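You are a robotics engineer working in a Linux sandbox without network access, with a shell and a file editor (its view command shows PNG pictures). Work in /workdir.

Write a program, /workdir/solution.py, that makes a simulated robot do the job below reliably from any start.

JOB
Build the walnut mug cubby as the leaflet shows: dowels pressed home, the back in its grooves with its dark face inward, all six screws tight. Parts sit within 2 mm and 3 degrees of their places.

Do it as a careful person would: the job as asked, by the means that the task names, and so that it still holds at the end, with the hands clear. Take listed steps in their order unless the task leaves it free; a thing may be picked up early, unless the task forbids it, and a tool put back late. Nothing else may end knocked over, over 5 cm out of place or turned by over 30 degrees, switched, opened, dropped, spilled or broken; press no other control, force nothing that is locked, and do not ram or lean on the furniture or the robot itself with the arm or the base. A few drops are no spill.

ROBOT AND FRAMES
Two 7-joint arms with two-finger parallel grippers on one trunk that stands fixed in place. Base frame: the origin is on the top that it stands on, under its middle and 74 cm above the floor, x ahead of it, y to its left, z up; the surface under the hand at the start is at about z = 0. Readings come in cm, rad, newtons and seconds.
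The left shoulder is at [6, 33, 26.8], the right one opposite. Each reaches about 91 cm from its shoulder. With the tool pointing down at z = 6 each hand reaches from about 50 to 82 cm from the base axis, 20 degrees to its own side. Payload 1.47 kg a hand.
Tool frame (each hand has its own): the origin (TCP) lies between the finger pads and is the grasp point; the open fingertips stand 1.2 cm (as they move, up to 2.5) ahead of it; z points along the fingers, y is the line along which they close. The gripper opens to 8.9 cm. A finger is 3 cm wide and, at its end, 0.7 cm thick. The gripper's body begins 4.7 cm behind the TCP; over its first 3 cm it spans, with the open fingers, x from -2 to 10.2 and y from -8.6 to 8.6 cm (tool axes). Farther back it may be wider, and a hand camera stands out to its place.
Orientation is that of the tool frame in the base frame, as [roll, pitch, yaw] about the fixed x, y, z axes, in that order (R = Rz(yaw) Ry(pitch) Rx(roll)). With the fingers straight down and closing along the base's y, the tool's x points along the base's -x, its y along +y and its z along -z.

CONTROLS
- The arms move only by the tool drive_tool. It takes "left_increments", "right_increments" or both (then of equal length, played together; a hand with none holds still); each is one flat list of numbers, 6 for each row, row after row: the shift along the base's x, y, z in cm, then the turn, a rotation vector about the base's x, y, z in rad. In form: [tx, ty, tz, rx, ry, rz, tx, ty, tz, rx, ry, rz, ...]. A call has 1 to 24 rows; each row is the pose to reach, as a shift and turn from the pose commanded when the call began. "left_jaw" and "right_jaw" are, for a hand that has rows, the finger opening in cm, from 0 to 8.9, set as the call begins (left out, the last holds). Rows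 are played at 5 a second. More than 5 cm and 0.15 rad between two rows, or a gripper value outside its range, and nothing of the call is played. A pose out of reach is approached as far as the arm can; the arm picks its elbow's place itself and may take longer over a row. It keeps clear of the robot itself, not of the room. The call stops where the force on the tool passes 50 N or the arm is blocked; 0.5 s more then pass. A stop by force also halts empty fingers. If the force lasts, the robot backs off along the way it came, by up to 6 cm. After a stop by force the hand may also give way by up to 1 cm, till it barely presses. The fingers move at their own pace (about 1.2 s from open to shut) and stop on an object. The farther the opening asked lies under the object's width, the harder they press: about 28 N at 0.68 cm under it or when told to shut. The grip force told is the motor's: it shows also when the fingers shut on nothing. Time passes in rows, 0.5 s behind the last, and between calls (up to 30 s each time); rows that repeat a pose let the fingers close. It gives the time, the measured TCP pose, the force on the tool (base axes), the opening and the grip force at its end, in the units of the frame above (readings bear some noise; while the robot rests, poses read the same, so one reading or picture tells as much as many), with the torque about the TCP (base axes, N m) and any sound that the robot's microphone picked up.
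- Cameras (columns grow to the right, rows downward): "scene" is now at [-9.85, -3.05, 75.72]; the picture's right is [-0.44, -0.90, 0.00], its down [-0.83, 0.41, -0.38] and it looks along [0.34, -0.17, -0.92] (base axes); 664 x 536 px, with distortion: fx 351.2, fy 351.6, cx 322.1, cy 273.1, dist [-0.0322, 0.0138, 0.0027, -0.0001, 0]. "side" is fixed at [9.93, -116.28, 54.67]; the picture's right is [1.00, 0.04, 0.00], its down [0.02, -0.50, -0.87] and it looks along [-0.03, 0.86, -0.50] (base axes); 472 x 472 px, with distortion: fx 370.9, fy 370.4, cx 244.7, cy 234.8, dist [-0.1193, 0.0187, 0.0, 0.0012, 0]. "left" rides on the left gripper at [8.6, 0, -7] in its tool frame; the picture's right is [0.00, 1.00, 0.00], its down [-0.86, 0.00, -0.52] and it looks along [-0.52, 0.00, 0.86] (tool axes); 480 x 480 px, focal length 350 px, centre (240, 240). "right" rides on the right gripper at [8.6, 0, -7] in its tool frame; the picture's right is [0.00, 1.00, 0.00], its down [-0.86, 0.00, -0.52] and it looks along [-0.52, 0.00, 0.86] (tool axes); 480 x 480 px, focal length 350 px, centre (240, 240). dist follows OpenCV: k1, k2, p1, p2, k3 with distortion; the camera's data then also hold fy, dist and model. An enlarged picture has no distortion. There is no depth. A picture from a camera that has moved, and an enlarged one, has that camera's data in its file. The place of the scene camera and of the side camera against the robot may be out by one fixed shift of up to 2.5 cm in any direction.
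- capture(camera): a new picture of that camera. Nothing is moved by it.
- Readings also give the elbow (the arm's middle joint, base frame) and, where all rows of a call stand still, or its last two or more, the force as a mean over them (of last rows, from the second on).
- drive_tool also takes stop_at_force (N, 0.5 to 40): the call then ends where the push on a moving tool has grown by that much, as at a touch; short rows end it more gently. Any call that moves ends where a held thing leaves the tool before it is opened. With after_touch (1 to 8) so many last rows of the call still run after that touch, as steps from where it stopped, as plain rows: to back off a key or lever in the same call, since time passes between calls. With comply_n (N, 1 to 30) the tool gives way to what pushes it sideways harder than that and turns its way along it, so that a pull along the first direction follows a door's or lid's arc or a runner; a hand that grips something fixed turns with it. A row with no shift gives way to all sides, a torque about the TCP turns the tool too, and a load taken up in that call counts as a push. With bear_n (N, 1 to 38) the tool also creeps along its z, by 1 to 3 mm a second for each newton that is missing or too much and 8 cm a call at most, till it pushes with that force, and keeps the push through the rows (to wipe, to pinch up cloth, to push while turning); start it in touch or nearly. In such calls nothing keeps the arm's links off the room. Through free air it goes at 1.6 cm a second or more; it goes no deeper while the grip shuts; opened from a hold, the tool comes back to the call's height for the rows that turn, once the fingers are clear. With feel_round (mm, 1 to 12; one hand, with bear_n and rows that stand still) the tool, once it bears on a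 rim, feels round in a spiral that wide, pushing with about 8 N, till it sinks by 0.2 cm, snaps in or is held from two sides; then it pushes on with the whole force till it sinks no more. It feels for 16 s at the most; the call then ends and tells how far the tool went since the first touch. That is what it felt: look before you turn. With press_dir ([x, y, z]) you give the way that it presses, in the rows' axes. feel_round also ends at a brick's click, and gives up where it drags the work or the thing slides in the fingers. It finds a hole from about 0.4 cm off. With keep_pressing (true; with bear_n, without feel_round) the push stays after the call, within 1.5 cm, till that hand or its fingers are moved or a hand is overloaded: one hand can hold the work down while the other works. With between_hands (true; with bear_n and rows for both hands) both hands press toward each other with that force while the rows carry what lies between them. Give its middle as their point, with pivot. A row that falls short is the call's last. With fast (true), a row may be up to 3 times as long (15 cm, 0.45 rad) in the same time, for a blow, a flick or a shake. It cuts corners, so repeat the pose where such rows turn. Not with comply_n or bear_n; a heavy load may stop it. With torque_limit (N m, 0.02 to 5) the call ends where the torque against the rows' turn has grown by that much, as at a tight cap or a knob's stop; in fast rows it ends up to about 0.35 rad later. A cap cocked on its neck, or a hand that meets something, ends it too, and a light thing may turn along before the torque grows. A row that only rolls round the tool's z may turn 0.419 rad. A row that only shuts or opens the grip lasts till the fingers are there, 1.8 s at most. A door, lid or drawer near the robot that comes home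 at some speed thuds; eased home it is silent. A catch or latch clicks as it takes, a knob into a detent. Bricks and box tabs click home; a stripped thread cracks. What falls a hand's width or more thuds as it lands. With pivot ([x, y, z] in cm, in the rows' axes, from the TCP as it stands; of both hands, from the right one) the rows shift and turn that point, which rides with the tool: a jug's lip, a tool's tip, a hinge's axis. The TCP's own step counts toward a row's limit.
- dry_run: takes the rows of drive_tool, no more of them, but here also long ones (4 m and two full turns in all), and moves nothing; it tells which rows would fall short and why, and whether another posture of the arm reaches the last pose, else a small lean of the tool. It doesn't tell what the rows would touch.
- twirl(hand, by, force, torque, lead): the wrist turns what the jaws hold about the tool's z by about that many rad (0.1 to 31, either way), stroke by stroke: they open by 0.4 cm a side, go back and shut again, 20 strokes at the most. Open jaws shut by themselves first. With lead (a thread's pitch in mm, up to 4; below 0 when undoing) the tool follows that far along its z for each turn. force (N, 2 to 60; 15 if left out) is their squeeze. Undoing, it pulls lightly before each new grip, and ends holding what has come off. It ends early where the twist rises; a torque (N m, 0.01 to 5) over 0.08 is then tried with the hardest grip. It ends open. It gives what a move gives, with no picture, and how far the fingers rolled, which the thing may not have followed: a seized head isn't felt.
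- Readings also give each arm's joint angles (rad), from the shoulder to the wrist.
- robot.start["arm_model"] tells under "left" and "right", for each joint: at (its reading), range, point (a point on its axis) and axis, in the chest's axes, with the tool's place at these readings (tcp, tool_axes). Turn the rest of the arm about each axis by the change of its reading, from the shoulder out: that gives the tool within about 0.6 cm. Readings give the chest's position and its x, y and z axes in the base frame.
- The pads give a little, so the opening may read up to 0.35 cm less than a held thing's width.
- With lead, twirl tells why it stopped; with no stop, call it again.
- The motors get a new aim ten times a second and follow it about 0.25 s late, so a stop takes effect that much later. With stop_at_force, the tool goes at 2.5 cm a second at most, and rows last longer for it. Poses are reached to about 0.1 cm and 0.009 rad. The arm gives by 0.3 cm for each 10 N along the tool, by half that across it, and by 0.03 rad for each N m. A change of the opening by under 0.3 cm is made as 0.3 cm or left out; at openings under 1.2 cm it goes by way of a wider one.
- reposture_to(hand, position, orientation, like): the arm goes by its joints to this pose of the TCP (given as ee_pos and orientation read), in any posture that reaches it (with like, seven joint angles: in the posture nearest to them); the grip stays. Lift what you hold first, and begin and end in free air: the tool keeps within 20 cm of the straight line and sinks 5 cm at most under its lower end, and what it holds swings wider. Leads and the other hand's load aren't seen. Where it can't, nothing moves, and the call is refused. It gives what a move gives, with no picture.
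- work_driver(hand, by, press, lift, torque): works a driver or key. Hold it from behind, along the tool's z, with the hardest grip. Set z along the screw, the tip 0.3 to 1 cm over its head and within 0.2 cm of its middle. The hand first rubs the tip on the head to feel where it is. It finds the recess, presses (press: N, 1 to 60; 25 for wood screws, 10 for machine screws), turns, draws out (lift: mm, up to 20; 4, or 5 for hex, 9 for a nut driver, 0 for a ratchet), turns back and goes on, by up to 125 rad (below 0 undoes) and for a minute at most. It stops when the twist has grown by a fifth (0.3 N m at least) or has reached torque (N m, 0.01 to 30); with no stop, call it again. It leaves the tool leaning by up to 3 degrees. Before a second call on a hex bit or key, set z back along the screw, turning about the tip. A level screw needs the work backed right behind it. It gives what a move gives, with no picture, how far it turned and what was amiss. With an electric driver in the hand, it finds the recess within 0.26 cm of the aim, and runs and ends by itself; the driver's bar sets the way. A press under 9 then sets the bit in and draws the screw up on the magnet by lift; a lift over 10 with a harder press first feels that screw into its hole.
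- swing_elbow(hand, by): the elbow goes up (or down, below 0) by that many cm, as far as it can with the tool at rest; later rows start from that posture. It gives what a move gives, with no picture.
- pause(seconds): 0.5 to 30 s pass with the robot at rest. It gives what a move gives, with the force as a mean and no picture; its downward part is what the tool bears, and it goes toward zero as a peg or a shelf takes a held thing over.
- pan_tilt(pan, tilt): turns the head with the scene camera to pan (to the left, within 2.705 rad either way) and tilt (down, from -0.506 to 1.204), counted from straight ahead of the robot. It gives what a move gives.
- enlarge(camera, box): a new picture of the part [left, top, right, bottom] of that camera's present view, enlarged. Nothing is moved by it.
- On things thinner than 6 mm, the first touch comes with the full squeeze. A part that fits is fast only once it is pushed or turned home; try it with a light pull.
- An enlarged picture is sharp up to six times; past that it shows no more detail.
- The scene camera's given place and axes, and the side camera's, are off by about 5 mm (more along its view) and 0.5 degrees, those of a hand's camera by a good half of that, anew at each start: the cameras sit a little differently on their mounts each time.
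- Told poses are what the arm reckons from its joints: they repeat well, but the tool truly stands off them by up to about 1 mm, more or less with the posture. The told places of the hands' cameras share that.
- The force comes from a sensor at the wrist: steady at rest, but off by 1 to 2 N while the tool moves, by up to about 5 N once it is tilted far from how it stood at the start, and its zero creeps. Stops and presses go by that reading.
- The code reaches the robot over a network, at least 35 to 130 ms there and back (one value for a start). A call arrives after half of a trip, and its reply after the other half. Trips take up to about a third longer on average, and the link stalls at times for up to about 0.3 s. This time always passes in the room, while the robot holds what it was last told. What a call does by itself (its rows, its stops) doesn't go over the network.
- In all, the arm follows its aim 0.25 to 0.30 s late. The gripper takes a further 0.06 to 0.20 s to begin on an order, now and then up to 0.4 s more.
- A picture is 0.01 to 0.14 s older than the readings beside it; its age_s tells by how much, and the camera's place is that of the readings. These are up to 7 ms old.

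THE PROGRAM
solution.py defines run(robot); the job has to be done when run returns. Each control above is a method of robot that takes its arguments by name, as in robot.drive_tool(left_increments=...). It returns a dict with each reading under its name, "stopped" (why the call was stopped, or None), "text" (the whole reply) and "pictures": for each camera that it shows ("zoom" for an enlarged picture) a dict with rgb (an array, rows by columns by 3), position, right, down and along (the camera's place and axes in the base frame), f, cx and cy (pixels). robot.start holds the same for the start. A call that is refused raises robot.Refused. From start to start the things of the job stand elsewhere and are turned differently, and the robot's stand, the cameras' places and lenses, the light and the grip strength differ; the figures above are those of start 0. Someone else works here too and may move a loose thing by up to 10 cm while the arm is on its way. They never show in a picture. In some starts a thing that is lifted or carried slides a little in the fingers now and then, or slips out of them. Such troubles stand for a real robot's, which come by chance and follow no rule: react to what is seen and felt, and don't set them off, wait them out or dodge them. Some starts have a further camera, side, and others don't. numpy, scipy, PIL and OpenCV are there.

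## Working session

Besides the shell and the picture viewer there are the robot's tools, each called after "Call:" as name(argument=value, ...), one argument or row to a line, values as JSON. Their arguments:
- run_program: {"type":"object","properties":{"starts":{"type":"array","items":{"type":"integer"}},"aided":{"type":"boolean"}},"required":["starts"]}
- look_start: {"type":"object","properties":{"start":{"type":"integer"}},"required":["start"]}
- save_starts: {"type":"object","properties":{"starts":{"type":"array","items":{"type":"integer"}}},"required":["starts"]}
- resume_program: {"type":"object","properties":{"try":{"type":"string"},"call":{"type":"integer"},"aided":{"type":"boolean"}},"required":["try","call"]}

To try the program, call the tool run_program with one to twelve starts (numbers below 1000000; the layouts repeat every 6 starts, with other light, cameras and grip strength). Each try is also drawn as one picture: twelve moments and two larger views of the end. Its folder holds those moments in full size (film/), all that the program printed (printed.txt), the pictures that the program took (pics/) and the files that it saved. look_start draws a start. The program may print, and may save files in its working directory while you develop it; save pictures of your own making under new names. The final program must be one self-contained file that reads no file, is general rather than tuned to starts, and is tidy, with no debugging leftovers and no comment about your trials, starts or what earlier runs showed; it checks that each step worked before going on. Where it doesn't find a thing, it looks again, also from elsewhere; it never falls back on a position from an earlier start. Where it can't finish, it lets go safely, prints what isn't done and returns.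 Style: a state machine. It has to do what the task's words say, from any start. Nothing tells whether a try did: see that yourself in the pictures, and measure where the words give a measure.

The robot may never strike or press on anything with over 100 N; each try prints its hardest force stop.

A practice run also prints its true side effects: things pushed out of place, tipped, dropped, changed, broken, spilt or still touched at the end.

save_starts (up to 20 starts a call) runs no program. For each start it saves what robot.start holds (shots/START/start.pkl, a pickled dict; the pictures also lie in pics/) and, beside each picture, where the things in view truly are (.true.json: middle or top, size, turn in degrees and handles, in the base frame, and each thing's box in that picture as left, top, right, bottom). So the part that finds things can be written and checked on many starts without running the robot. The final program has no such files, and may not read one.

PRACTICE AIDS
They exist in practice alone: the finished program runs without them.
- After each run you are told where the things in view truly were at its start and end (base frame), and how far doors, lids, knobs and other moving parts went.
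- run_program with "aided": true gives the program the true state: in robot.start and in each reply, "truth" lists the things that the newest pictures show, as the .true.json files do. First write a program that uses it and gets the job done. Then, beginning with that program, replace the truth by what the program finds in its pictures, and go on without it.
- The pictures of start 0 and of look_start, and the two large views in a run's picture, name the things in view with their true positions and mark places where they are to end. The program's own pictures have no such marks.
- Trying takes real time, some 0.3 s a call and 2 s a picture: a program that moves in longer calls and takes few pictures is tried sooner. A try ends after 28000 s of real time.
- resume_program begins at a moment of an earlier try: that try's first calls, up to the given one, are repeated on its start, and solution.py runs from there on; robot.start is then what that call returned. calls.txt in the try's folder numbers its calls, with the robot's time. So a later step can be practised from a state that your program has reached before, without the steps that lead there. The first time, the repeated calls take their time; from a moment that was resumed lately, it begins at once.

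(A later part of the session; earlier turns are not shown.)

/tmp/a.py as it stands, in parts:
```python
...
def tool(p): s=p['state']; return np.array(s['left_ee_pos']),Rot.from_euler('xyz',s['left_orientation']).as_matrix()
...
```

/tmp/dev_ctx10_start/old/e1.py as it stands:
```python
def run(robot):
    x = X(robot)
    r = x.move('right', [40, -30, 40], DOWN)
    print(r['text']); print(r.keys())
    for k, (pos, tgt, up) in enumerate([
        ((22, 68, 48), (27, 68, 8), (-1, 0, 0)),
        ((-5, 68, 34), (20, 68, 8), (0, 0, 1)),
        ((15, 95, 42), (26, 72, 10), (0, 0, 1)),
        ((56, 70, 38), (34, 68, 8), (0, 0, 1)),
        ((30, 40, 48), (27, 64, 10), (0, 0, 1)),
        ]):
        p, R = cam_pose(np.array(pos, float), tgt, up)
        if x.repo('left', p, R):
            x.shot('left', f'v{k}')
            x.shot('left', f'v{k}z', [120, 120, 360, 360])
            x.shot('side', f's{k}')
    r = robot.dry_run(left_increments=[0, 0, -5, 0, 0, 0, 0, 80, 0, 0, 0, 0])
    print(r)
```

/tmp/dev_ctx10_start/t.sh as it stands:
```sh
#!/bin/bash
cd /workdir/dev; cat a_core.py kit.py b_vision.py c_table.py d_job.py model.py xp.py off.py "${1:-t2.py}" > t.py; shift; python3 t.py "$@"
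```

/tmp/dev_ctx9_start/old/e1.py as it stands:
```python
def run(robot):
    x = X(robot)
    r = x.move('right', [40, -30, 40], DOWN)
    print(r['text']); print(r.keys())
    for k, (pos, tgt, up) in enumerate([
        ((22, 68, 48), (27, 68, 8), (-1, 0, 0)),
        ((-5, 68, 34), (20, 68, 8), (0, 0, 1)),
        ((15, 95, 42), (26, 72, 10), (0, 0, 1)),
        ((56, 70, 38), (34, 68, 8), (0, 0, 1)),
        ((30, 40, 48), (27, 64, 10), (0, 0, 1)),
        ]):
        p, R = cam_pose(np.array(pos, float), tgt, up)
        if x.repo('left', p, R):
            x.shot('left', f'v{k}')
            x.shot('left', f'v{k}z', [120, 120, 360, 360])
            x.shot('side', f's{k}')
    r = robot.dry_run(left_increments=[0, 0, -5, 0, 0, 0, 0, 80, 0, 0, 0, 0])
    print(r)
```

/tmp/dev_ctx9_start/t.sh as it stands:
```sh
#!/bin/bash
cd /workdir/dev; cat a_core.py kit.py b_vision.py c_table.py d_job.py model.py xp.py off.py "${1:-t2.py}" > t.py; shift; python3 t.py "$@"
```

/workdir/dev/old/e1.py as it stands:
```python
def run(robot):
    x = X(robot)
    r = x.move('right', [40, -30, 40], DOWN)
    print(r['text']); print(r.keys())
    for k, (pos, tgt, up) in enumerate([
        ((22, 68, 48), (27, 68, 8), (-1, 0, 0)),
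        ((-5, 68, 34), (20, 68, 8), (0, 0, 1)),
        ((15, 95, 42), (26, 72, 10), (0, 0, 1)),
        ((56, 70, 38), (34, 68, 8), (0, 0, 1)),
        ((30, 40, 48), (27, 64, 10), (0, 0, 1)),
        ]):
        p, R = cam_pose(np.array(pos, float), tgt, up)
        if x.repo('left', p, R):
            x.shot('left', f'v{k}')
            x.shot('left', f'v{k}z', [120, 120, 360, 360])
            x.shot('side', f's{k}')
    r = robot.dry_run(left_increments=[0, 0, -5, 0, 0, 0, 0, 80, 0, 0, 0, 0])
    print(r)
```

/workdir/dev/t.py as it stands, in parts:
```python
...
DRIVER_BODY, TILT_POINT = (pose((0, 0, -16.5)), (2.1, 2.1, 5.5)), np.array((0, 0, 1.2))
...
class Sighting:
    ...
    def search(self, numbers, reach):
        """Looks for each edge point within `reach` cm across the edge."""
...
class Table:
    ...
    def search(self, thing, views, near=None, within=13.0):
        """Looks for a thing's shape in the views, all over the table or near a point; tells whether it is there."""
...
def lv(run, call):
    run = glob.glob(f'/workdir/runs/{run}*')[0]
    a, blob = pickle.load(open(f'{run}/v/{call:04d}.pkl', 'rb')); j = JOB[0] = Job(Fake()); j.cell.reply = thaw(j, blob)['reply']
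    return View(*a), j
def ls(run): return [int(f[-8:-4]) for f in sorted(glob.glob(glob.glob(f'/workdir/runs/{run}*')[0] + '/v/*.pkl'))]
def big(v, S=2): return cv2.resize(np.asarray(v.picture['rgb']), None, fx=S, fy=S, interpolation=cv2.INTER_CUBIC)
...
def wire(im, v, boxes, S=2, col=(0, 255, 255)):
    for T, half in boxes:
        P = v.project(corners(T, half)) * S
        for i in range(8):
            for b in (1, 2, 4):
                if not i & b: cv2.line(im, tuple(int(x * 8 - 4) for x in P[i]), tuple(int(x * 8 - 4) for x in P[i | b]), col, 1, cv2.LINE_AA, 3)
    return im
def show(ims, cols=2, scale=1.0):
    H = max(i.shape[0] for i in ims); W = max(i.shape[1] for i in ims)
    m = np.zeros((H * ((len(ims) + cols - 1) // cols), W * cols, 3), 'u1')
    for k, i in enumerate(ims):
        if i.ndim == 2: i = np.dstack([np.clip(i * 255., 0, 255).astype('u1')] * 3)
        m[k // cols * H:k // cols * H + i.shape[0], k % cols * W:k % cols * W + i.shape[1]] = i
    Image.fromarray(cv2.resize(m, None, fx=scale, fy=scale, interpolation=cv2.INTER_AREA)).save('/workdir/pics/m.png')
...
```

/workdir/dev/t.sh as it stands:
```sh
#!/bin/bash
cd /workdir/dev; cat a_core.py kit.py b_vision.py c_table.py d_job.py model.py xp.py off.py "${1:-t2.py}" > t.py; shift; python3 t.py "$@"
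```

View /workdir/pics/m.png

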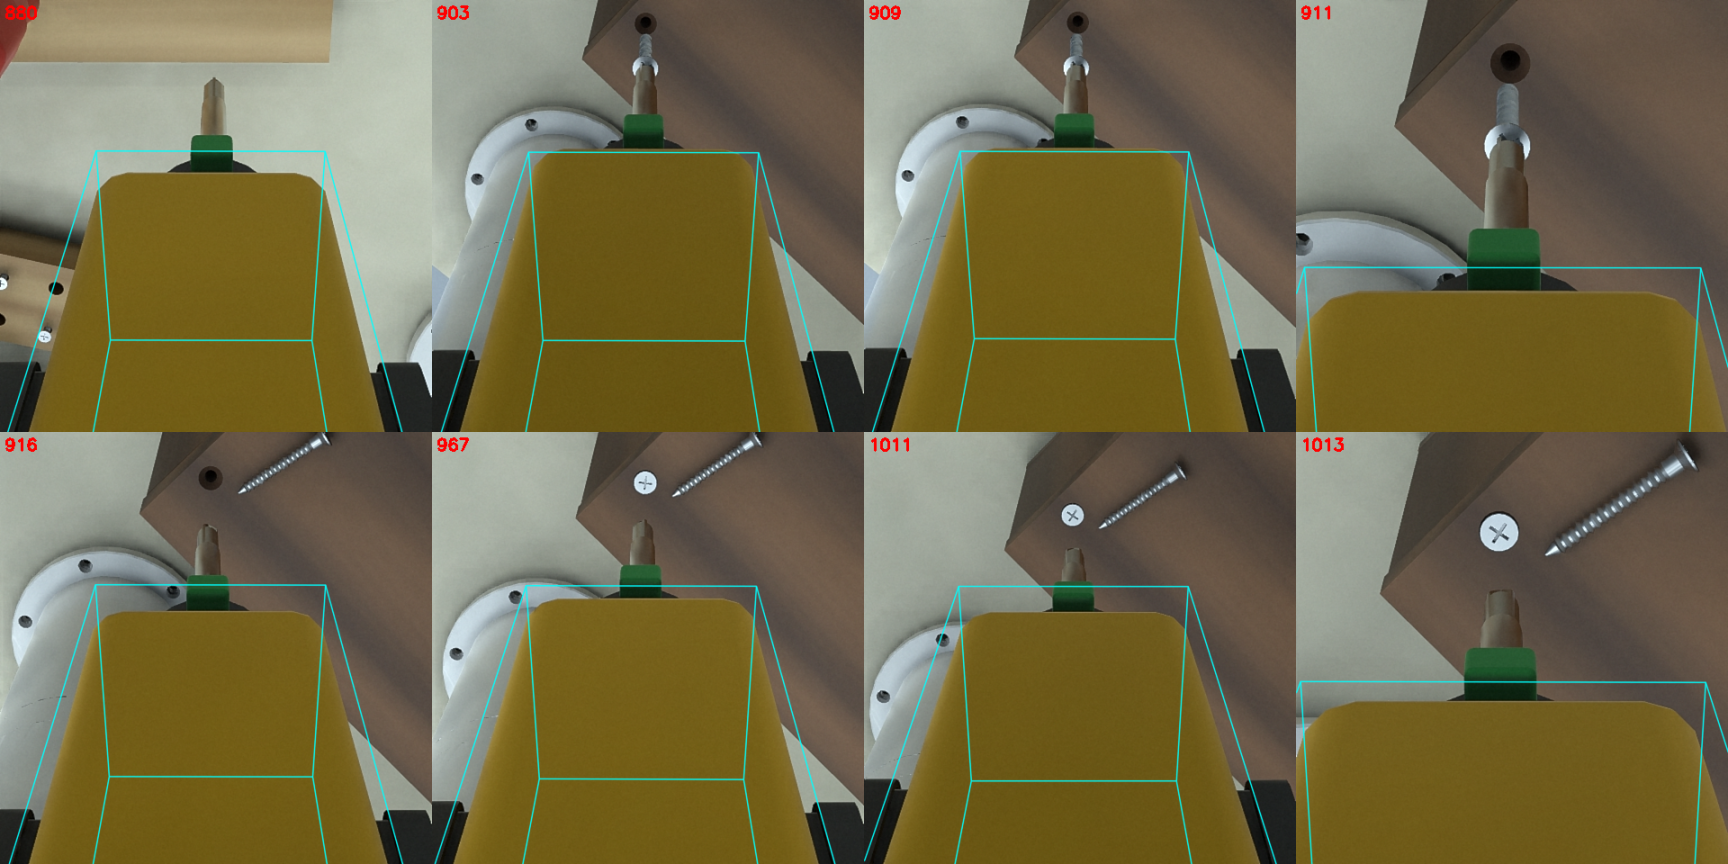

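```bash
cd /workdir/runs; for s in 29 30 31 32 33 34 35 36 37; do echo "== $s"; grep -E 'bit at|bit off|head |STATE (drive_screw|return|fetch_driver)|TROUBLE|holstered' 066_start$s/log.txt | python3 -c "
import sys,re
out=[];last=None
for l in sys.stdin:
    c=l.split()[0][1:]
    if 'worked' in l:
        m=re.search(r'bit at \[(.*?)\]',l); out.append('\n  W%s %s z=%s |'%(c,'F' if 'force' in l else 'S' if 'stand' in l else 'N' if 'None' in l else '?',m.group(1).split()[2]))
    elif 'bit at' in l:
        v=re.search(r'\((.*)\)',l).group(1).replace('|','').split(); t='(%s %s %s)'%tuple(v[:3]); out.append(t)
    elif 'bit off' in l: out.append('OFF'+l.split('off')[1].strip())
    elif 'head ' in l: out.append(l.split('] ')[1].strip())
    elif 'TROUBLE' in l: out.append('TR')
    elif 'STATE' in l: out.append(l.split()[3][:6])
print(' '.join(out)[:2300])
"; done
```

```text
== 29
STATE pass_head left side [ 3.5 16.2  1.6 STATE pass_head right side [  3.5 -16.2   1.6 STATE pass_head divider [3.5 0.  1.6 fetch_ (-0.03 0.01 18.56) (0.04 0.03 18.49) 
  W839 N z=5.888 | (-0.06 0.04 18.45) drive_ (-0.07 0.07 18.46) 
  W858 S z=21.741 | (-0.10 0.08 18.44) head 0 ended 0.261 OFF[ 0.268 -0.154 -0.   ] (0.07 -0.04 18.44) 
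  W877 N z=5.966 | (0.05 -0.00 18.42) drive_ (0.06 0.02 18.42) 
  W894 S z=21.745 | (0.02 0.02 18.37) head 0 ended 0.287 OFF[-0.041 -0.038 -0.   ] (-0.05 -0.01 18.39) 
  W915 ? z=7.326 | (-0.04 0.05 18.31) (-0.02 0.05 18.30) (-0.14 0.03 18.34) 
  W933 N z=5.997 | (-0.16 0.05 18.38) drive_ (-0.21 0.05 18.41) 
  W951 S z=21.742 | (-0.34 0.01 18.37) head 0 ended 0.283 OFF[0.054 0.032 0.001] (-0.32 0.04 18.36) 
  W966 N z=6.002 | (-0.34 0.06 18.34) drive_ (-0.27 0.05 18.32) 
  W982 S z=21.745 | (-0.35 0.07 18.26) head 0 ended 0.296 OFF[-0.155  0.027 -0.009] (-0.55 0.09 18.31) 
  W997 N z=6.05 | (-0.45 0.10 18.26) drive_ (-0.56 0.08 18.29) 
  W1013 S z=21.838 | (-0.60 0.06 18.31) head 0 ended 0.317 OFF[0.022 0.042 0.001] (-0.62 0.11 18.30) 
  W1034 N z=5.983 | (-0.64 0.12 18.31) drive_ (-0.55 0.12 18.27) 
  W1050 S z=21.755 | (-0.65 0.12 18.19) head 0 ended 0.319 OFF[-0.099  0.014 -0.008] return (-0.83 0.12 18.26) (-0.87 0.12 18.27)
== 30
STATE pass_head left side [ 3.5 16.2  1.6 STATE pass_head right side [  3.5 -16.2   1.6 STATE pass_head divider [3.5 0.  1.6 fetch_ (0.09 0.03 18.56) (0.16 0.05 18.52) 
  W856 N z=5.998 | (0.20 -0.00 18.49) drive_ (0.18 -0.02 18.48) 
  W876 ? z=21.65 | (0.25 0.01 18.47) head 0 ended 0.162 OFF[-0.255  0.131 -0.   ] (0.12 0.05 18.44) 
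  W894 ? z=4.105 | (0.00 0.07 18.43) drive_ (-0.01 -0.00 18.44) 
  W911 S z=21.736 | (0.00 0.07 18.42) head 0 ended 0.248 OFF[-0.055  0.041 -0.   ] (-0.05 0.06 18.40) 
  W930 N z=6.032 | (-0.05 0.06 18.39) drive_ (-0.05 0.05 18.39) 
  W947 S z=21.771 | (-0.06 0.02 18.35) head 0.3 ended 0.313 OFF[-0.085  0.099 -0.002] (-0.09 0.08 18.33) 
  W961 N z=6.096 | (-0.19 0.15 18.38) drive_ (-0.24 0.14 18.41) 
  W978 ? z=21.78 | (-0.38 0.03 18.27) head 1.5 ended 0.416 (-0.39 0.02 18.27) 
  W994 S z=21.821 | (-0.47 -0.00 18.20) head 0.3 ended 0.387 (-0.48 -0.01 18.21) 
  W1008 F z=21.742 | (-0.60 -0.06 18.13) head 0 ended 0.319 OFF[-0.014 -0.005 -0.   ] (-0.68 -0.04 18.17) 
  W1024 N z=6.267 | (-0.69 -0.01 18.19) drive_ (-0.71 0.02 18.21) 
  W1044 S z=21.772 | (-0.78 -0.00 18.17) head 0 ended 0.301 OFF[-0.113 -0.109 -0.012] (-0.89 -0.08 18.15) 
  W1062 N z=6.074 | (-0.75 -0.04 18.14) drive_ (-0.71 -0.04 18.13) 
  W1079 S z=21.844 | (-0.78 -0.08 18.07) head 0 ended 0.397 (-0.79 -0.09 18.07) 
  W1093 S z=21.873 | (-0.82 -0.09 18.05) head 0 ended 0.394 (-0.83 -0.09 18.05) 
  W1107 S z=21.769 | (-0.87 -0.10 18.00) drive_ (-0.89 -0.10 18.01) (-0.91 -0.12 18.01) (-0.91 -0.13 18.02)
== 31
STATE pass_head left side [ 3.5 16.2  1.6 STATE pass_head right side [  3.5 -16.2   1.6 STATE pass_head divider [3.5 0.  1.6 fetch_ (0.15 -0.04 18.72) (0.23 -0.03 18.69) 
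  W772 N z=5.969 | (0.25 -0.03 18.62) drive_ (0.34 -0.01 18.99) 
  W792 ? z=25.095 | (0.27 -0.08 18.96) head None ended 3.63 (0.30 -0.07 18.93) (0.32 -0.07 18.92) (0.36 -0.11 18.90) 
  W821 ? z=7.512 | (0.22 -0.06 19.21) (0.13 -0.01 19.27) (0.18 0.01 19.26) 
  W840 N z=6.252 | (0.31 0.03 19.22) return (0.14 -0.02 19.67) (0.05 -0.05 19.76) TR return (-0.03 -0.06 19.80) (-0.01 -0.07 19.79) TR return (-0.04 -0.05 19.82) (-0.01 -0.07 19.80) TR return (-0.04 -0.06 19.82) (-0.01 -0.07 19.80) TR return (-0.03 -0.06 19.81) (-0.01 -0.07 19.78) TR return (-0.04 -0.06 19.82) (-0.02 -0.07 19.79) TR return (-0.04 -0.06 19.82) (-0.02 -0.08 19.79)
== 32
STATE pass_head left side [ 3.5 16.2  1.6 STATE pass_head right side [  3.5 -16.2   1.6 STATE pass_head divider [3.5 0.  1.6 fetch_ (-0.00 -0.01 18.51) (0.02 0.02 18.49) 
  W838 N z=5.888 | (-0.12 0.09 18.48) drive_ (-0.14 0.11 18.48) 
  W856 S z=21.7 | (-0.23 0.10 18.39) head 0.3 ended 0.29 OFF[ 0.137 -0.157  0.003] (-0.14 0.08 18.72) 
  W872 N z=6.145 | (-0.19 0.03 18.78) drive_ (-0.20 0.04 18.78) 
  W889 S z=21.619 | (-0.29 0.04 18.68) head 0 ended 0.207 OFF[-0.056 -0.029 -0.003] (-0.36 0.02 18.68) 
  W907 N z=6.044 | (-0.37 0.03 18.68) drive_ (-0.47 -0.00 18.74) 
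  W921 S z=21.745 | (-0.55 0.00 18.75) head 0 ended 0.237 OFF[ 0.11  -0.05   0.007] (-0.44 -0.02 18.72) 
  W936 N z=5.936 | (-0.50 -0.04 18.72) drive_ (-0.45 -0.05 18.72) 
  W951 S z=21.695 | (-0.53 -0.08 18.66) head 0 ended 0.245 OFF[-0.064 -0.072 -0.004] (-0.60 -0.09 18.68) 
  W966 N z=5.968 | (-0.64 -0.08 18.69) drive_ (-0.74 -0.08 18.74) 
  W982 S z=21.634 | (-0.90 -0.08 18.73) head 0 ended 0.126 OFF[ 0.105 -0.013  0.011] return (-0.78 -0.13 18.70) (-0.79 -0.12 18.70) fetch_ (0.11 -0.22 18.52) (0.11 -0.23 18.51) (0.06 -0.19 18.52) 
  W1034 N z=5.906 | (0.03 -0.14 18.53) drive_ (0.16 -0.13 18.50) 
  W1049 S z=21.659 | (0.14 -0.11 18.45) head 0 ended 0.208 OFF[-0.037 -0.024  0.   ] return (0.11 -0.15 18.46) (0.05 -0.09 18.73)
== 33
STATE pass_head left side [ 3.5 16.2  1.6 STATE pass_head right side [  3.5 -16.2   1.6 STATE pass_head divider [3.5 0.  1.6 fetch_ (0.09 0.03 18.57) (0.12 0.03 18.56) 
  W886 N z=5.902 | (0.18 0.03 18.49) drive_ (0.14 0.02 18.51) 
  W904 S z=21.742 | (-0.01 -0.10 18.47) head 0.3 ended 0.285 OFF[0.022 0.051 0.   ] (-0.01 -0.06 18.46) 
  W923 N z=5.915 | (-0.17 -0.05 18.44) drive_ (-0.19 -0.02 18.46) 
  W942 S z=21.722 | (-0.22 -0.01 18.44) head 0 ended 0.241 OFF[ 0.101 -0.084  0.002] (-0.22 -0.09 18.47) 
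  W961 N z=5.901 | (-0.26 -0.08 18.48) drive_ (-0.25 -0.09 18.48) 
  W977 S z=21.642 | (-0.38 -0.11 18.35) head 0.3 ended 0.258 OFF[ 0.048 -0.018  0.002] (-0.40 -0.11 18.37) 
  W992 N z=5.965 | (-0.41 -0.13 18.37) drive_ (-0.35 -0.14 18.34) 
  W1007 S z=21.667 | (-0.31 -0.14 18.29) head 0 ended 0.222 OFF[-0.236 -0.015 -0.014] (-0.48 -0.13 18.30) 
  W1022 N z=7.988 | (-0.49 -0.14 18.29) drive_ (-0.51 -0.13 18.32) 
  W1038 S z=21.779 | (-0.51 -0.15 18.30) head 0 ended 0.299 OFF[-0.046  0.013 -0.003] (-0.61 -0.13 18.32) 
  W1055 N z=5.964 | (-0.64 -0.12 18.33) drive_ (-0.59 -0.12 18.30) 
  W1071 S z=21.736 | (-0.58 -0.14 18.27) head 0 ended 0.264 OFF[ 0.029 -0.024  0.002] return (-0.58 -0.17 18.28) (-0.64 -0.15 18.32)
== 34
STATE pass_head left side [ 3.5 16.2  1.6 STATE pass_head right side [  3.5 -16.2   1.6 STATE pass_head divider [3.5 0.  1.6 fetch_ (0.05 0.01 18.48) (0.13 0.01 18.41) 
  W817 N z=6.018 | (0.12 0.03 18.42) drive_ (0.03 0.06 18.45) 
  W836 S z=21.674 | (-0.04 0.05 18.41) head 0 ended 0.207 OFF[ 0.114 -0.041  0.002] (-0.00 0.02 18.42) 
  W855 N z=5.868 | (-0.11 0.02 18.42) drive_ (-0.14 0.03 18.45) 
  W876 S z=21.668 | (-0.22 0.03 18.38) head 0 ended 0.236 OFF[ 0.008 -0.008  0.   ] (-0.23 0.03 18.38) 
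  W893 N z=5.965 | (-0.28 0.00 18.38) drive_ (-0.34 0.01 18.41) 
  W909 S z=21.746 | (-0.40 0.02 18.41) head 0 ended 0.243 OFF[ 0.157 -0.046  0.009] (-0.30 -0.01 18.41) 
  W924 N z=5.908 | (-0.36 0.02 18.41) drive_ (-0.32 0.02 18.39) 
  W940 S z=21.739 | (-0.35 0.00 18.35) head 0 ended 0.271 OFF[-0.039 -0.001 -0.002] (-0.42 0.01 18.37) 
  W955 N z=5.969 | (-0.46 0.01 18.38) drive_ (-0.51 0.03 18.40) 
  W971 S z=21.729 | (-0.61 0.02 18.38) head 0 ended 0.248 OFF[0.093 0.039 0.007] return (-0.52 0.02 18.36) (-0.54 0.03 18.38) fetch_ (0.38 -0.02 18.64) (0.54 -0.07 18.53) (0.55 -0.08 18.52) 
  W1025 N z=6.037 | (0.60 -0.08 18.50) drive_ (0.65 -0.09 18.47) 
  W1041 S z=21.666 | (0.71 -0.08 18.45) head 0 ended 0.191 OFF[-0.261  0.056  0.008] return (0.53 -0.05 18.47) (0.50 -0.04 18.49)
== 35
STATE pass_head left side [ 3.5 16.2  1.6 STATE pass_head right side [  3.5 -16.2   1.6 STATE pass_head divider [3.5 0.  1.6 fetch_ (0.08 -0.02 18.64) (0.18 0.03 18.53) 
  W787 N z=5.906 | (0.13 -0.01 18.49) drive_ (0.10 0.02 18.51) 
  W805 S z=21.745 | (0.04 -0.01 18.52) head 0 ended 0.231 OFF[ 0.203  0.036 -0.001] (0.22 0.02 18.49) 
  W821 N z=5.918 | (0.09 0.02 18.51) drive_ (0.02 0.04 18.54) 
  W838 S z=21.538 | (-0.04 0.04 18.54) head 0 ended 0.0453 OFF[ 0.192 -0.028  0.002] (0.07 0.01 18.55) 
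  W853 N z=5.888 | (0.08 -0.01 18.50) drive_ (0.06 -0.01 18.52) 
  W870 S z=21.57 | (0.03 -0.03 18.50) head 0 ended 0.0912 OFF[-0.045  0.035 -0.001] (-0.09 0.00 18.52) 
  W885 N z=5.871 | (-0.06 0.02 18.52) drive_ (0.05 0.00 18.47) 
  W901 S z=21.716 | (0.07 0.01 18.44) head 0 ended 0.241 OFF[-0.134 -0.067 -0.002] (-0.10 -0.02 18.49) 
  W916 N z=5.889 | (-0.17 -0.02 18.48) drive_ (-0.23 -0.02 18.50) 
  W932 S z=21.569 | (-0.26 -0.03 18.50) head 0 ended 0.0622 OFF[0.164 0.024 0.006] (-0.17 -0.01 18.50) 
  W948 N z=5.843 | (-0.04 -0.01 18.43) drive_ (0.01 -0.00 18.41) 
  W967 S z=21.669 | (-0.11 -0.02 18.37) head 0 ended 0.206 OFF[-0.118 -0.031 -0.003] return (-0.24 -0.06 18.38) (-0.32 -0.03 18.42)
== 36
STATE pass_head left side [ 3.5 16.2  1.6 STATE pass_head right side [  3.5 -16.2   1.6 STATE pass_head divider [3.5 0.  1.6 fetch_ (0.12 -0.01 18.46) (0.32 0.01 18.82) 
  W813 N z=6.199 | (0.15 0.10 18.90) drive_ (0.08 0.09 18.97) 
  W832 S z=21.722 | (0.07 0.09 18.97) head 0 ended 0.217 OFF[ 0.08  -0.042  0.   ] (0.09 0.06 18.99) 
  W852 N z=5.961 | (0.03 0.08 18.95) drive_ (0.03 0.08 18.94) 
  W870 S z=21.641 | (0.01 0.06 18.93) head 0 ended 0.15 OFF[ 0.036 -0.041  0.001] (-0.00 0.04 18.95) 
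  W887 N z=5.902 | (-0.07 0.05 18.96) drive_ (-0.12 0.03 19.48) 
  W902 S z=21.583 | (-0.28 0.02 19.55) head 0.3 ended 0.00823 OFF[0.176 0.008 0.004] (-0.14 0.01 19.53) 
  W918 N z=7.936 | (-0.20 0.01 19.49) drive_ (-0.32 0.05 19.61) 
  W935 ? z=21.074 | TR TR TR TR TR TR
== 37
STATE pass_head left side [ 3.5 16.2  1.6 STATE pass_head right side [  3.5 -16.2   1.6 STATE pass_head divider [3.5 0.  1.6 fetch_ (0.03 -0.02 18.53) (0.11 -0.01 18.50) 
  W796 N z=5.888 | (0.04 -0.03 18.46) drive_ (0.01 -0.02 18.49) 
  W814 S z=21.651 | (-0.04 -0.02 18.47) head 0.3 ended 0.168 OFF[ 0.155 -0.016  0.001] (0.09 -0.02 18.45) 
  W831 N z=5.901 | (0.14 -0.02 18.42) drive_ (0.11 -0.01 18.45) 
  W851 S z=21.756 | (0.07 -0.01 18.43) head 0 ended 0.275 OFF[ 0.03  -0.006  0.   ] (0.10 -0.01 18.42) 
  W874 N z=6.1 | (0.10 -0.03 18.40) drive_ (0.10 -0.03 18.41) 
  W891 ? z=21.672 | (0.05 -0.04 18.34) head 0 ended 0.24 OFF[-0.189  0.004 -0.001] (-0.12 -0.02 18.37) 
  W906 N z=5.952 | (-0.10 0.01 18.33) drive_ (-0.05 0.01 18.29) 
  W923 S z=21.801 | (-0.07 -0.01 18.26) head 0 ended 0.329 OFF[-0.082 -0.022 -0.001] (-0.14 0.00 18.28) 
  W938 N z=5.998 | (-0.18 0.00 18.29) drive_ (-0.20 -0.01 18.30) 
  W954 S z=21.806 | (-0.21 -0.03 18.28) head 0 ended 0.317 OFF[-0.035  0.024 -0.001] (-0.28 0.00 18.30) 
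  W971 N z=5.948 | (-0.27 0.00 18.31) drive_ (-0.22 0.00 18.28) 
  W987 S z=21.711 | (-0.26 -0.05 18.25) head 0 ended 0.239 OFF[-0.007  0.065 -0.   ] return (-0.36 -0.02 18.30) (-0.38 -0.02 18.31)
```

```bash
cd /workdir/runs; grep -h 'STOP work_driver' 066_start*/log.txt | sed -E 's/^\[[0-9 ]*\] //; s/\[.*//' | sed -E 's/[0-9.]+/N/g' | sort | uniq -c; echo; awk -F'[][ ]' '$2>=772 && $2<=850' 066_start31/log.txt | grep -vE 'spot|track' | cut -c1-260; echo;  awk -F'[][ ]' '$2>=915 && $2<=940' 066_start36/log.txt | grep -vE 'spot|track' | cut -c1-260 | head -40
```

```text
      1 STOP work_driver it turns freely and follows no thread 
      2 STOP work_driver nothing hangs on the bit 
      2 STOP work_driver the bit climbs out: the screw is home, or wants a harder push 
      1 STOP work_driver the bit has found no recess 
      2 STOP work_driver the bit has left its recess 
     49 STOP work_driver the driver has come to a stand: the screw is home, or wants a harder push 
      2 STOP work_driver the force on the tool passed its limit at N N (the readings are from after the stop); the commanded pose is now the measured one 

[772 1370] worked None bit at [ 8.465 -4.051  5.969] yaw -2.8 [ 1.426 -0.333  0.075  2.321  0.016  1.162 -1.307]
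[775 1373] body 0 0 [ 0.    -0.    -0.072  0.     0.001] 1 36
[775 1373] bit at (0.25 -0.03 18.62 | -0.02 0.34 0.00)
[777 1374] shank 0.331
[777 1374] STATE drive_screw top [-4.8 16.2 21.5] real 1018
[787 1390] body 0 0 [ 0.    -0.     0.378 -0.002  0.005] 1 38
[787 1390] bit at (0.34 -0.01 18.99 | -0.11 0.61 -0.00)
[789 1391] shank 0.122
[792 1393] SOUND None thud
[792 1393] STOP work_driver the bit has left its recess [ 0.1 -0.8 -3.5] [-0.4 -0.3  0.6]
[792 1456] worked the bit has left its recess bit at [21.373 40.499 25.095] yaw 0.049 [-0.377 -0.901 -0.014  2.098 -0.03   1.948 -0.347]
[793 1457] STATE check_screw top [-4.8 16.2 21.5] real 1108
[795 1458] body 0 0 [ 0.    -0.    -0.032  0.004 -0.004] 1 36
[795 1458] bit at (0.27 -0.08 18.96 | 0.14 0.40 0.00)
[797 1460] shank -0.00543
[797 1460] head None ended 3.63
[802 1464] body 0 0 [ 0.    -0.    -0.036 -0.001  0.002] 1 36
[802 1464] bit at (0.30 -0.07 18.93 | 0.09 0.51 0.00)
[804 1465] STATE fetch_screw top [-4.8 16.2 21.5] real 1123
[806 1466] body 0 0 [ 0.    -0.    -0.01  -0.     0.001] 1 36
[806 1466] bit at (0.32 -0.07 18.92 | 0.09 0.56 0.00)
[808 1467] shank -0.00433
[816 1480] body 0 0 [ 0.    -0.    -0.016  0.002  0.002] 1 36
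[816 1480] bit at (0.36 -0.11 18.90 | 0.22 0.68 0.00)
[821 1483] STOP work_driver nothing hangs on the bit [ 0.4 -0.7 -3.6] [ 0.4 -0.5  0.3]
[821 1562] worked nothing hangs on the bit bit at [ 7.611 -6.907  7.512] yaw -2.81 [ 0.944 -0.316  0.511  2.217  0.169  1.203 -1.431]
[824 1565] body 0 0 [ 0.     0.     0.312 -0.003 -0.008] 0.974 38
[824 1565] bit at (0.22 -0.06 19.21 | 0.05 0.24 0.00)
[826 1566] shank 0.000819
[826 1566] STATE fetch_screw top [-4.8 16.2 21.5] real 1212
[828 1567] body 0 0 [ 0.     0.     0.054 -0.003 -0.005] 0.972 36
[828 1567] bit at (0.13 -0.01 19.27 | -0.10 -0.04 0.00)
[830 1569] shank -0.00202
[836 1576] body 0 0 [ 0.    -0.    -0.009 -0.001  0.003] 1 36
[836 1576] bit at (0.18 0.01 19.26 | -0.15 0.11 0.00)
[840 1608] worked None bit at [ 11.072 -10.679   6.252] yaw -1.65 [ 0.766 -0.204  0.639  2.143  0.138  1.14  -0.312]
[843 1611] body 0 0 [ 0.    -0.    -0.042 -0.001  0.007] 0.944 36
[843 1611] bit at (0.31 0.03 19.22 | -0.21 0.53 0.00)
[845 1612] shank -0.00532
[845 1612] STATE return_driver top [-4.8 16.2 21.5] real 1252

[918 1738] worked None bit at [  4.961 -66.932   7.936] yaw -2.45 [-1.639 -0.538  0.03   2.412  0.016  1.223  0.831]
[921 1740] body 0 0 [-0.     0.    -0.036 -0.    -0.003] 1 35
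[921 1740] bit at (-0.20 0.01 19.49 | -0.23 -1.58 -0.01)
[923 1742] shank 0.362
[923 1742] STATE drive_screw top [  3.5 -16.2  21.5] real 1344
[931 1753] body 0 0 [-0.     0.     0.124 -0.002 -0.006] 1 35
[931 1753] bit at (-0.32 0.05 19.61 | -0.34 -1.94 -0.01)
[933 1755] shank 0.106
[935 1756] SOUND None thud
[935 1756] STOP work_driver the bit has left its recess [-0.1 -0.2 -0.7] [ 1.1 -1.2 -2.3]
[935 1786] worked the bit has left its recess bit at [ 29.422 -40.611  21.074] yaw -0.036 [-0.365 -0.794  0.     2.183  0.031  1.703 -0.325]
[936 1788] STATE check_screw top [  3.5 -16.2  21.5] real 1385
[938 1789] body 0 0 [-0.    -0.     0.079  0.004 -0.004] 0.829 35
[938 1789] body 1.2 0 [-0.    -0.    -0.065  0.003 -0.013] 0.581 43
[938 1789] body -1 0 [-0.    -0.     0.004  0.004 -0.002] 0.552 29
[938 1789] body 2.4 0 [-0.    -0.    -0.08   0.003 -0.016] 0.6 50
[938 1789] body 0 0.08 [-0.    -0.     0.151  0.019 -0.03 ] 0.41 39
[938 1789] body 1.2 0.08 [-0.    -0.     0.162  0.02  -0.03 ] 0.348 46
[938 1789] body -1 0.08 [-0.    -0.     0.301  0.02  -0.02 ] 0.633 30
[938 1789] body 2.4 0.08 [-0.    -0.     0.176  0.021 -0.03 ] 0.288 52
[938 1789] body 0 -0.08 [ 0.     0.     0.103 -0.011  0.02 ] 0.444 36
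[938 1789] body 1.2 -0.08 [ 0.     0.    -0.037 -0.012  0.016] 0.667 42
[938 1789] body -1 -0.08 [ 0.     0.     0.132 -0.011  0.019] 0.4 30
[938 1789] body 2.4 -0.08 [-0.    -0.    -0.023 -0.011  0.018] 0.469 49
[938 1789] TROUBLE check_screw the driver isn't seen in the hand None
[938 1789] STATE check_screw top [  3.5 -16.2  21.5] real 1386
[940 1790] body 0 0 [-0.    -0.     0.077  0.004 -0.003] 0.824 34
[940 1790] body 1.2 0 [-0.    -0.    -0.065  0.002 -0.013] 0.581 43
[940 1790] body -1 0 [-0.    -0.     0.004  0.004 -0.002] 0.552 29
[940 1790] body 2.4 0 [-0.    -0.    -0.081  0.003 -0.016] 0.6 50
[940 1790] body 0 0.08 [-0.    -0.     0.142  0.019 -0.03 ] 0.395 38
[940 1790] body 1.2 0.08 [-0.    -0.     0.159  0.02  -0.03 ] 0.356 45
[940 1790] body -1 0.08 [-0.    -0.     0.303  0.019 -0.02 ] 0.633 30
[940 1790] body 2.4 0.08 [-0.    -0.     0.174  0.021 -0.03 ] 0.288 52
[940 1790] body 0 -0.08 [ 0.     0.     0.104 -0.011  0.02 ] 0.444 36
[940 1790] body 1.2 -0.08 [ 0.     0.    -0.037 -0.012  0.016] 0.667 42
[940 1790] body -1 -0.08 [ 0.     0.     0.134 -0.011  0.019] 0.4 30
[940 1790] body 2.4 -0.08 [-0.     0.    -0.038 -0.012  0.016] 0.449 49
[940 1790] TROUBLE check_screw the driver isn't seen in the hand None
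[940 1790] STATE check_screw top [  3.5 -16.2  21.5] real 1389
```

```bash
cd /workdir/dev; cat > t2.py <<'EOF'
ims=[]
for run,lo,hi in (('066_start31',776,800),('066_start36',920,940)):
  for call in [c for c in ls(run) if lo<=c<=hi][:8]:
    v,j=lv(run,call)
    im=big(v,1)
    cv2.putText(im,run[-2:]+' '+str(call),(5,20),0,.6,(255,0,0),2); ims.append(im)
show(ims,5,0.7)
EOF
./t.sh t2.py
```

```text
(no output)
```

View /workdir/pics/m.png

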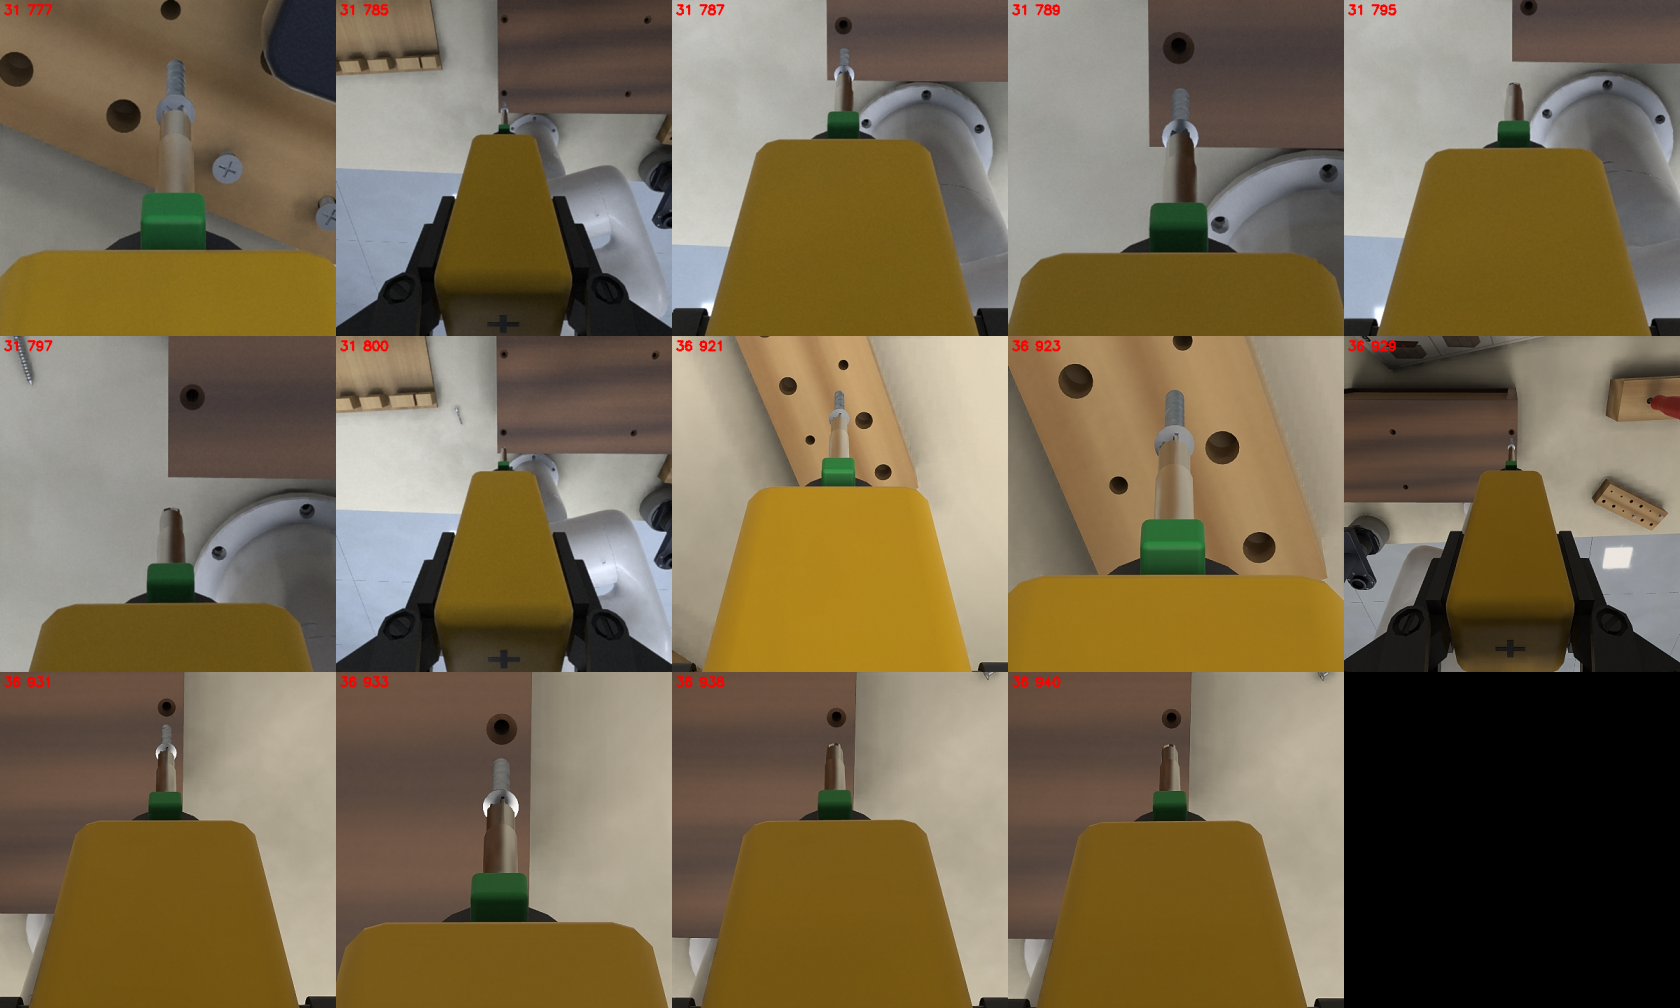

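```bash
cd /workdir; python3 - <<'EOF'
import json,glob
f=sorted(glob.glob('shots/1/pics/*scene*.true.json'))[0]
for t in json.load(open(f))['things']:
    if 'driver' in t['name'] or 'way' in t['name'] or 'screw' in t['name']: print(json.dumps(t)[:520])
EOF
cat dev/e1.py; cd runs; awk -F'[][ ]' '$2>=1055' 066_start30/log.txt | grep -vE 'spot|track|body' | cut -c1-220 | head -50
```

```text
{"name": "cross screwdriver", "centre": [31.0, -5.9, 10.1], "size": [3.2, 2.8, 19.0], "yaw": -90.0, "tilt": 1, "foot_top_z": [0.6, 19.6], "box": [489, 297, 530, 327]}
{"name": "electric cross screwdriver", "centre": [30.9, -14.3, 15.9], "size": [4.2, 4.2, 13.4], "yaw": -90.0, "tilt": 0, "foot_top_z": [9.2, 22.6], "box": [530, 313, 594, 358]}
{"name": "way bar (green end pushed in: it drives in; red: o", "centre": [30.4, -14.3, 10.8], "moves": "slides", "axis": [-1.0, 0.0, -0.01], "now": 0.5, "shut_open": [-0.5, 0.5], "box": [530, 350, 540, 360]}
def _ns(s):
    return s.fetch_driver if not s.main.held else s.experiment
Job.next_step = _ns
def _exp(s):
    h = s.main
    keep(s, 'driver')
    pin = (1.5, -7.5)
    T, view = s.bit_over("stand", (*pin, SCREW_HEAD), 3.5)
    log('q', h.q)
    h.reposture(h.arm.solve(h.T, [np.array([0.86, 0.14, 0.54, 1.8, -0.08, 1.23, 0.78])], 20)[0][0])
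    log('q', h.q)
    T, view = s.bit_over("stand", (*pin, SCREW_HEAD), 3.5)
    off = screw_head(view, apply(s.place["stand"], (*pin, SCREW_HEAD)))
    T = shifted(T, off)
    s.bit_to(T, 0.55)
    log('q', h.q, h.T)
    s.work_driver(by=1.0, press=6, lift=20)
    log('q', h.q, h.T, s.cell.reply['text'])
    shot(s.cell, 'scene', 'a')
    try: s.bit_to(T, 7, 1.0)
    except Trouble as e: log(e)
    log('q', h.q, h.T, s.cell.reply['text'])
    shot(s.cell, 'scene', 'b')
Job.experiment = _exp
[1057 2193] bit at (-0.89 -0.08 18.15 | 0.71 -2.23 0.01)
[1062 2238] worked None bit at [  3.332 -75.813   6.074] yaw -2.45 [-1.    -0.274 -0.569  2.257 -0.216  1.054  0.991]
[1065 2241] bit at (-0.75 -0.04 18.14 | 0.55 -1.76 0.01)
[1067 2242] shank 0.366
[1067 2242] STATE drive_screw top [ 3.5  0.  21.5] real 1707
[1075 2256] bit at (-0.71 -0.04 18.13 | 0.55 -1.63 0.01)
[1077 2257] shank 0.0911
[1079 2258] STOP work_driver the driver has come to a stand: the screw is home, or wants a harder push [-1.1  0.6  0.5] [-0.9  0.5 -2.6]
[1079 2292] worked the driver has come to a stand: the screw is home, or wants a harder push bit at [ 31.499 -23.598  21.844] yaw 0.74 [ 0.042 -0.777  0.162  2.196  0.143  1.632 -0.56 ]
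[1080 2294] STATE check_screw top [ 3.5  0.  21.5] real 1747
[1082 2295] bit at (-0.78 -0.08 18.07 | 0.69 -1.86 0.01)
[1084 2296] shank -0.0143
[1084 2296] head 0 ended 0.397
[1089 2300] bit at (-0.79 -0.09 18.07 | 0.71 -1.91 0.01)
[1093 2303] STOP work_driver the driver has come to a stand: the screw is home, or wants a harder push [-1.   0.5  0.5] [-0.8  0.6 -2.6]
[1093 2326] worked the driver has come to a stand: the screw is home, or wants a harder push bit at [ 31.422 -23.586  21.873] yaw 0.751 [ 0.068 -0.812  0.148  2.222  0.134  1.614 -0.559]
[1094 2328] STATE check_screw top [ 3.5  0.  21.5] real 1772
[1096 2329] bit at (-0.82 -0.09 18.05 | 0.72 -2.00 0.01)
[1098 2330] shank 0.0428
[1098 2330] head 0 ended 0.394
[1103 2334] bit at (-0.83 -0.09 18.05 | 0.73 -2.02 0.01)
[1107 2337] STOP work_driver the driver has come to a stand: the screw is home, or wants a harder push [-1.2  0.3  0.3] [-0.2  0.7 -2.3]
[1107 2369] worked the driver has come to a stand: the screw is home, or wants a harder push bit at [ 31.452 -23.539  21.769] yaw 0.749 [ 0.087 -0.812  0.134  2.227  0.129  1.607 -0.548]
[1108 2370] STATE check_screw top [ 3.5  0.  21.5] real 1819
[1110 2372] bit at (-0.87 -0.10 18.00 | 0.76 -2.18 0.01)
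[1112 2373] shank 0.108
[1112 2373] STATE drive_screw top [ 3.5  0.  21.5] real 1822
[1117 2376] bit at (-0.89 -0.10 18.01 | 0.77 -2.24 0.01)
[1119 2378] shank 0.0071
[1119 2378] STATE give_up top [ 3.5  0.  21.5] real 1828
[1125 2386] bit at (-0.91 -0.12 18.01 | 0.84 -2.31 0.01)
[1131 2391] bit at (-0.91 -0.13 18.02 | 0.85 -2.30 0.01)
[1136 2399] holstered [0.019 0.04  1.127] [-1.1  1.7 -3.5]
[1145 2416] SOUND None click
```

```bash
cd /workdir/dev; cat > t2.py <<'EOF'
ims=[]
for run,lo,hi,n in (('066_start31',816,860,12),('066_start30',1079,1130,18)):
  cs=[c for c in ls(run) if lo<=c<=hi][:n]
  for call in cs:
    v,j=lv(run,call)
    im=big(v,1)
    cv2.putText(im,run[-2:]+' '+str(call),(5,30),0,1,(255,0,0),2); ims.append(im)
show(ims,6,0.55)
EOF
./t.sh t2.py
```

```text
(no output)
```

View /workdir/pics/m.png

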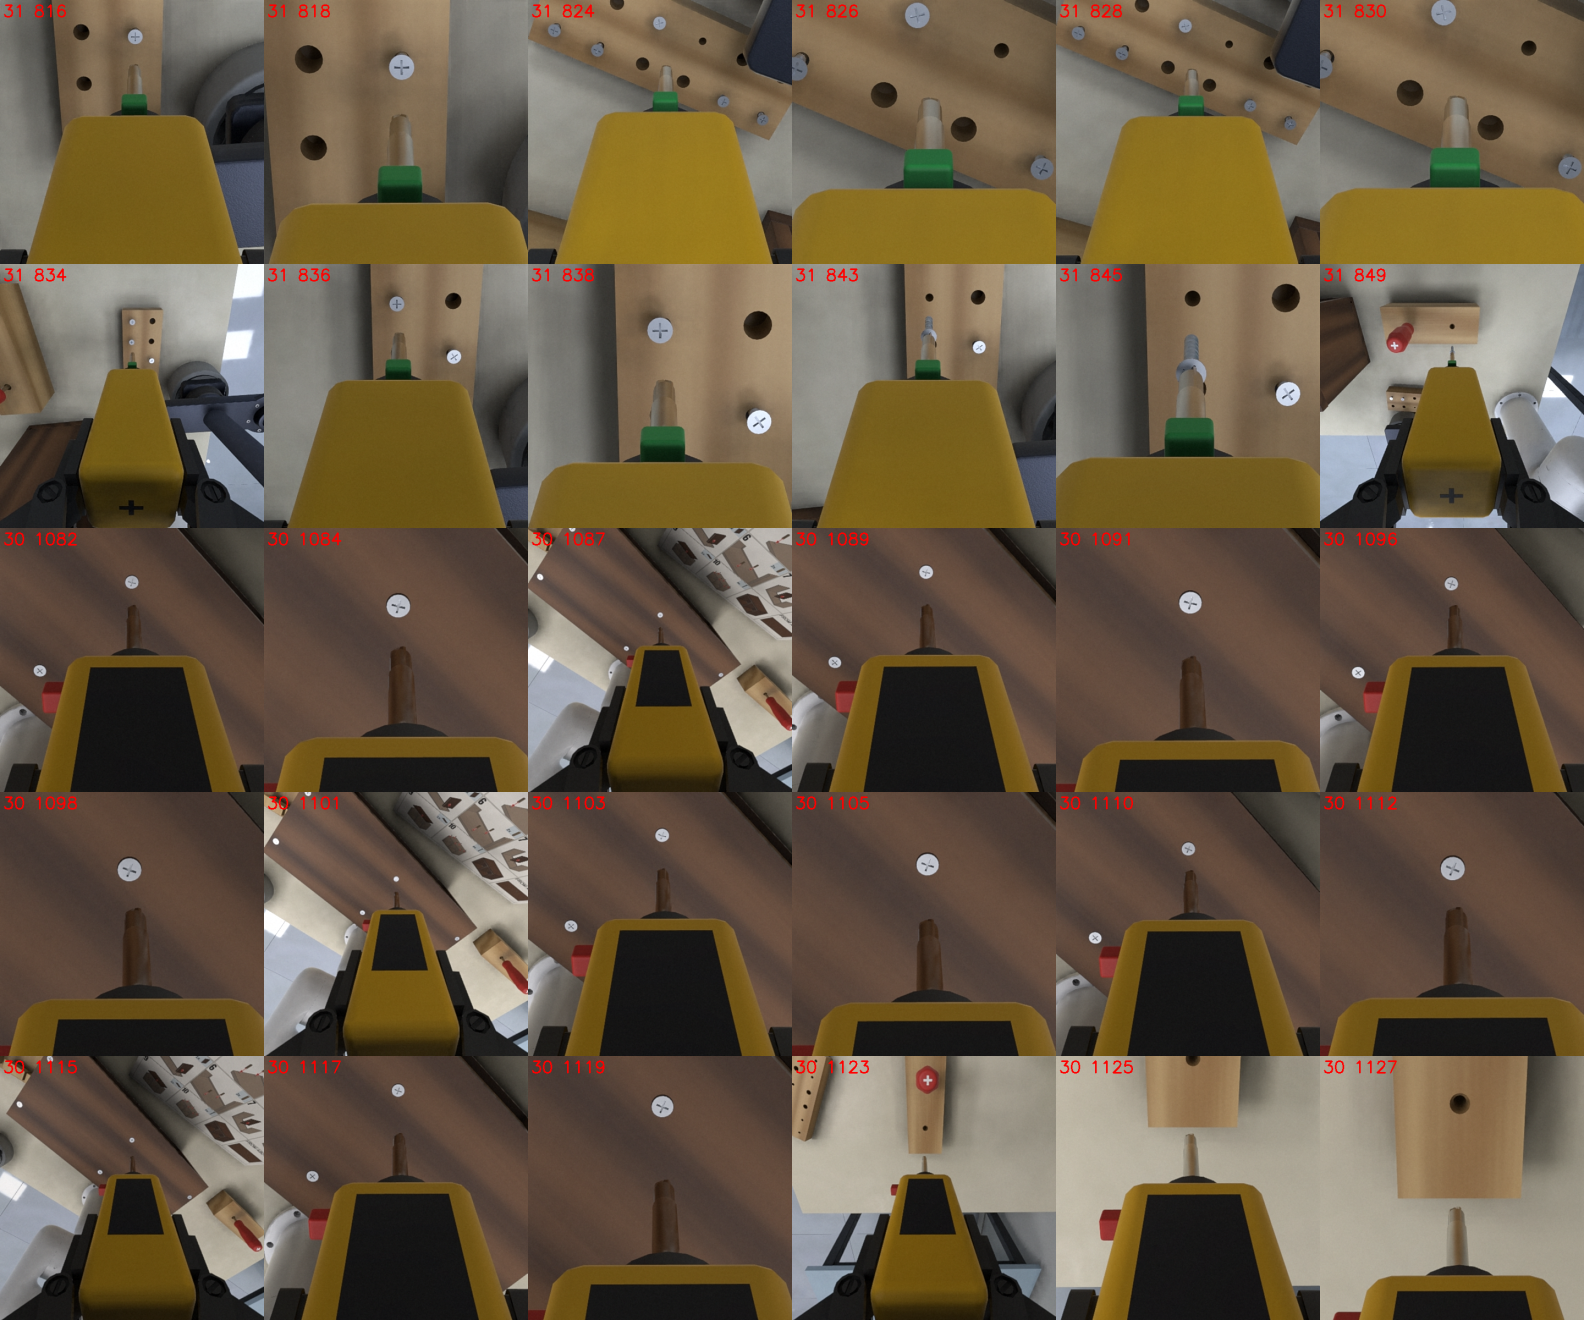

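```bash
cd /workdir/dev; cat > t2.py <<'EOF'
ims=[]
for run,call in (('066_start31',785),('066_start31',834),('066_start36',929),('066_start28',901),('066_start32',887),('066_start30',1087)):
    call=min(ls(run),key=lambda c:abs(c-call))
    v,j=lv(run,call)
    im=big(v,3); wire(im,v,[(v.tool@j.driver@DRIVER_BODY[0],DRIVER_BODY[1])],3)
    im=im[330*3:,100*3:380*3]
    cv2.putText(im,run[-2:]+' '+str(call),(5,30),0,1,(255,0,0),2); ims.append(im)
show(ims,2,1)
EOF
./t.sh t2.py
```

```text
(no output)
```

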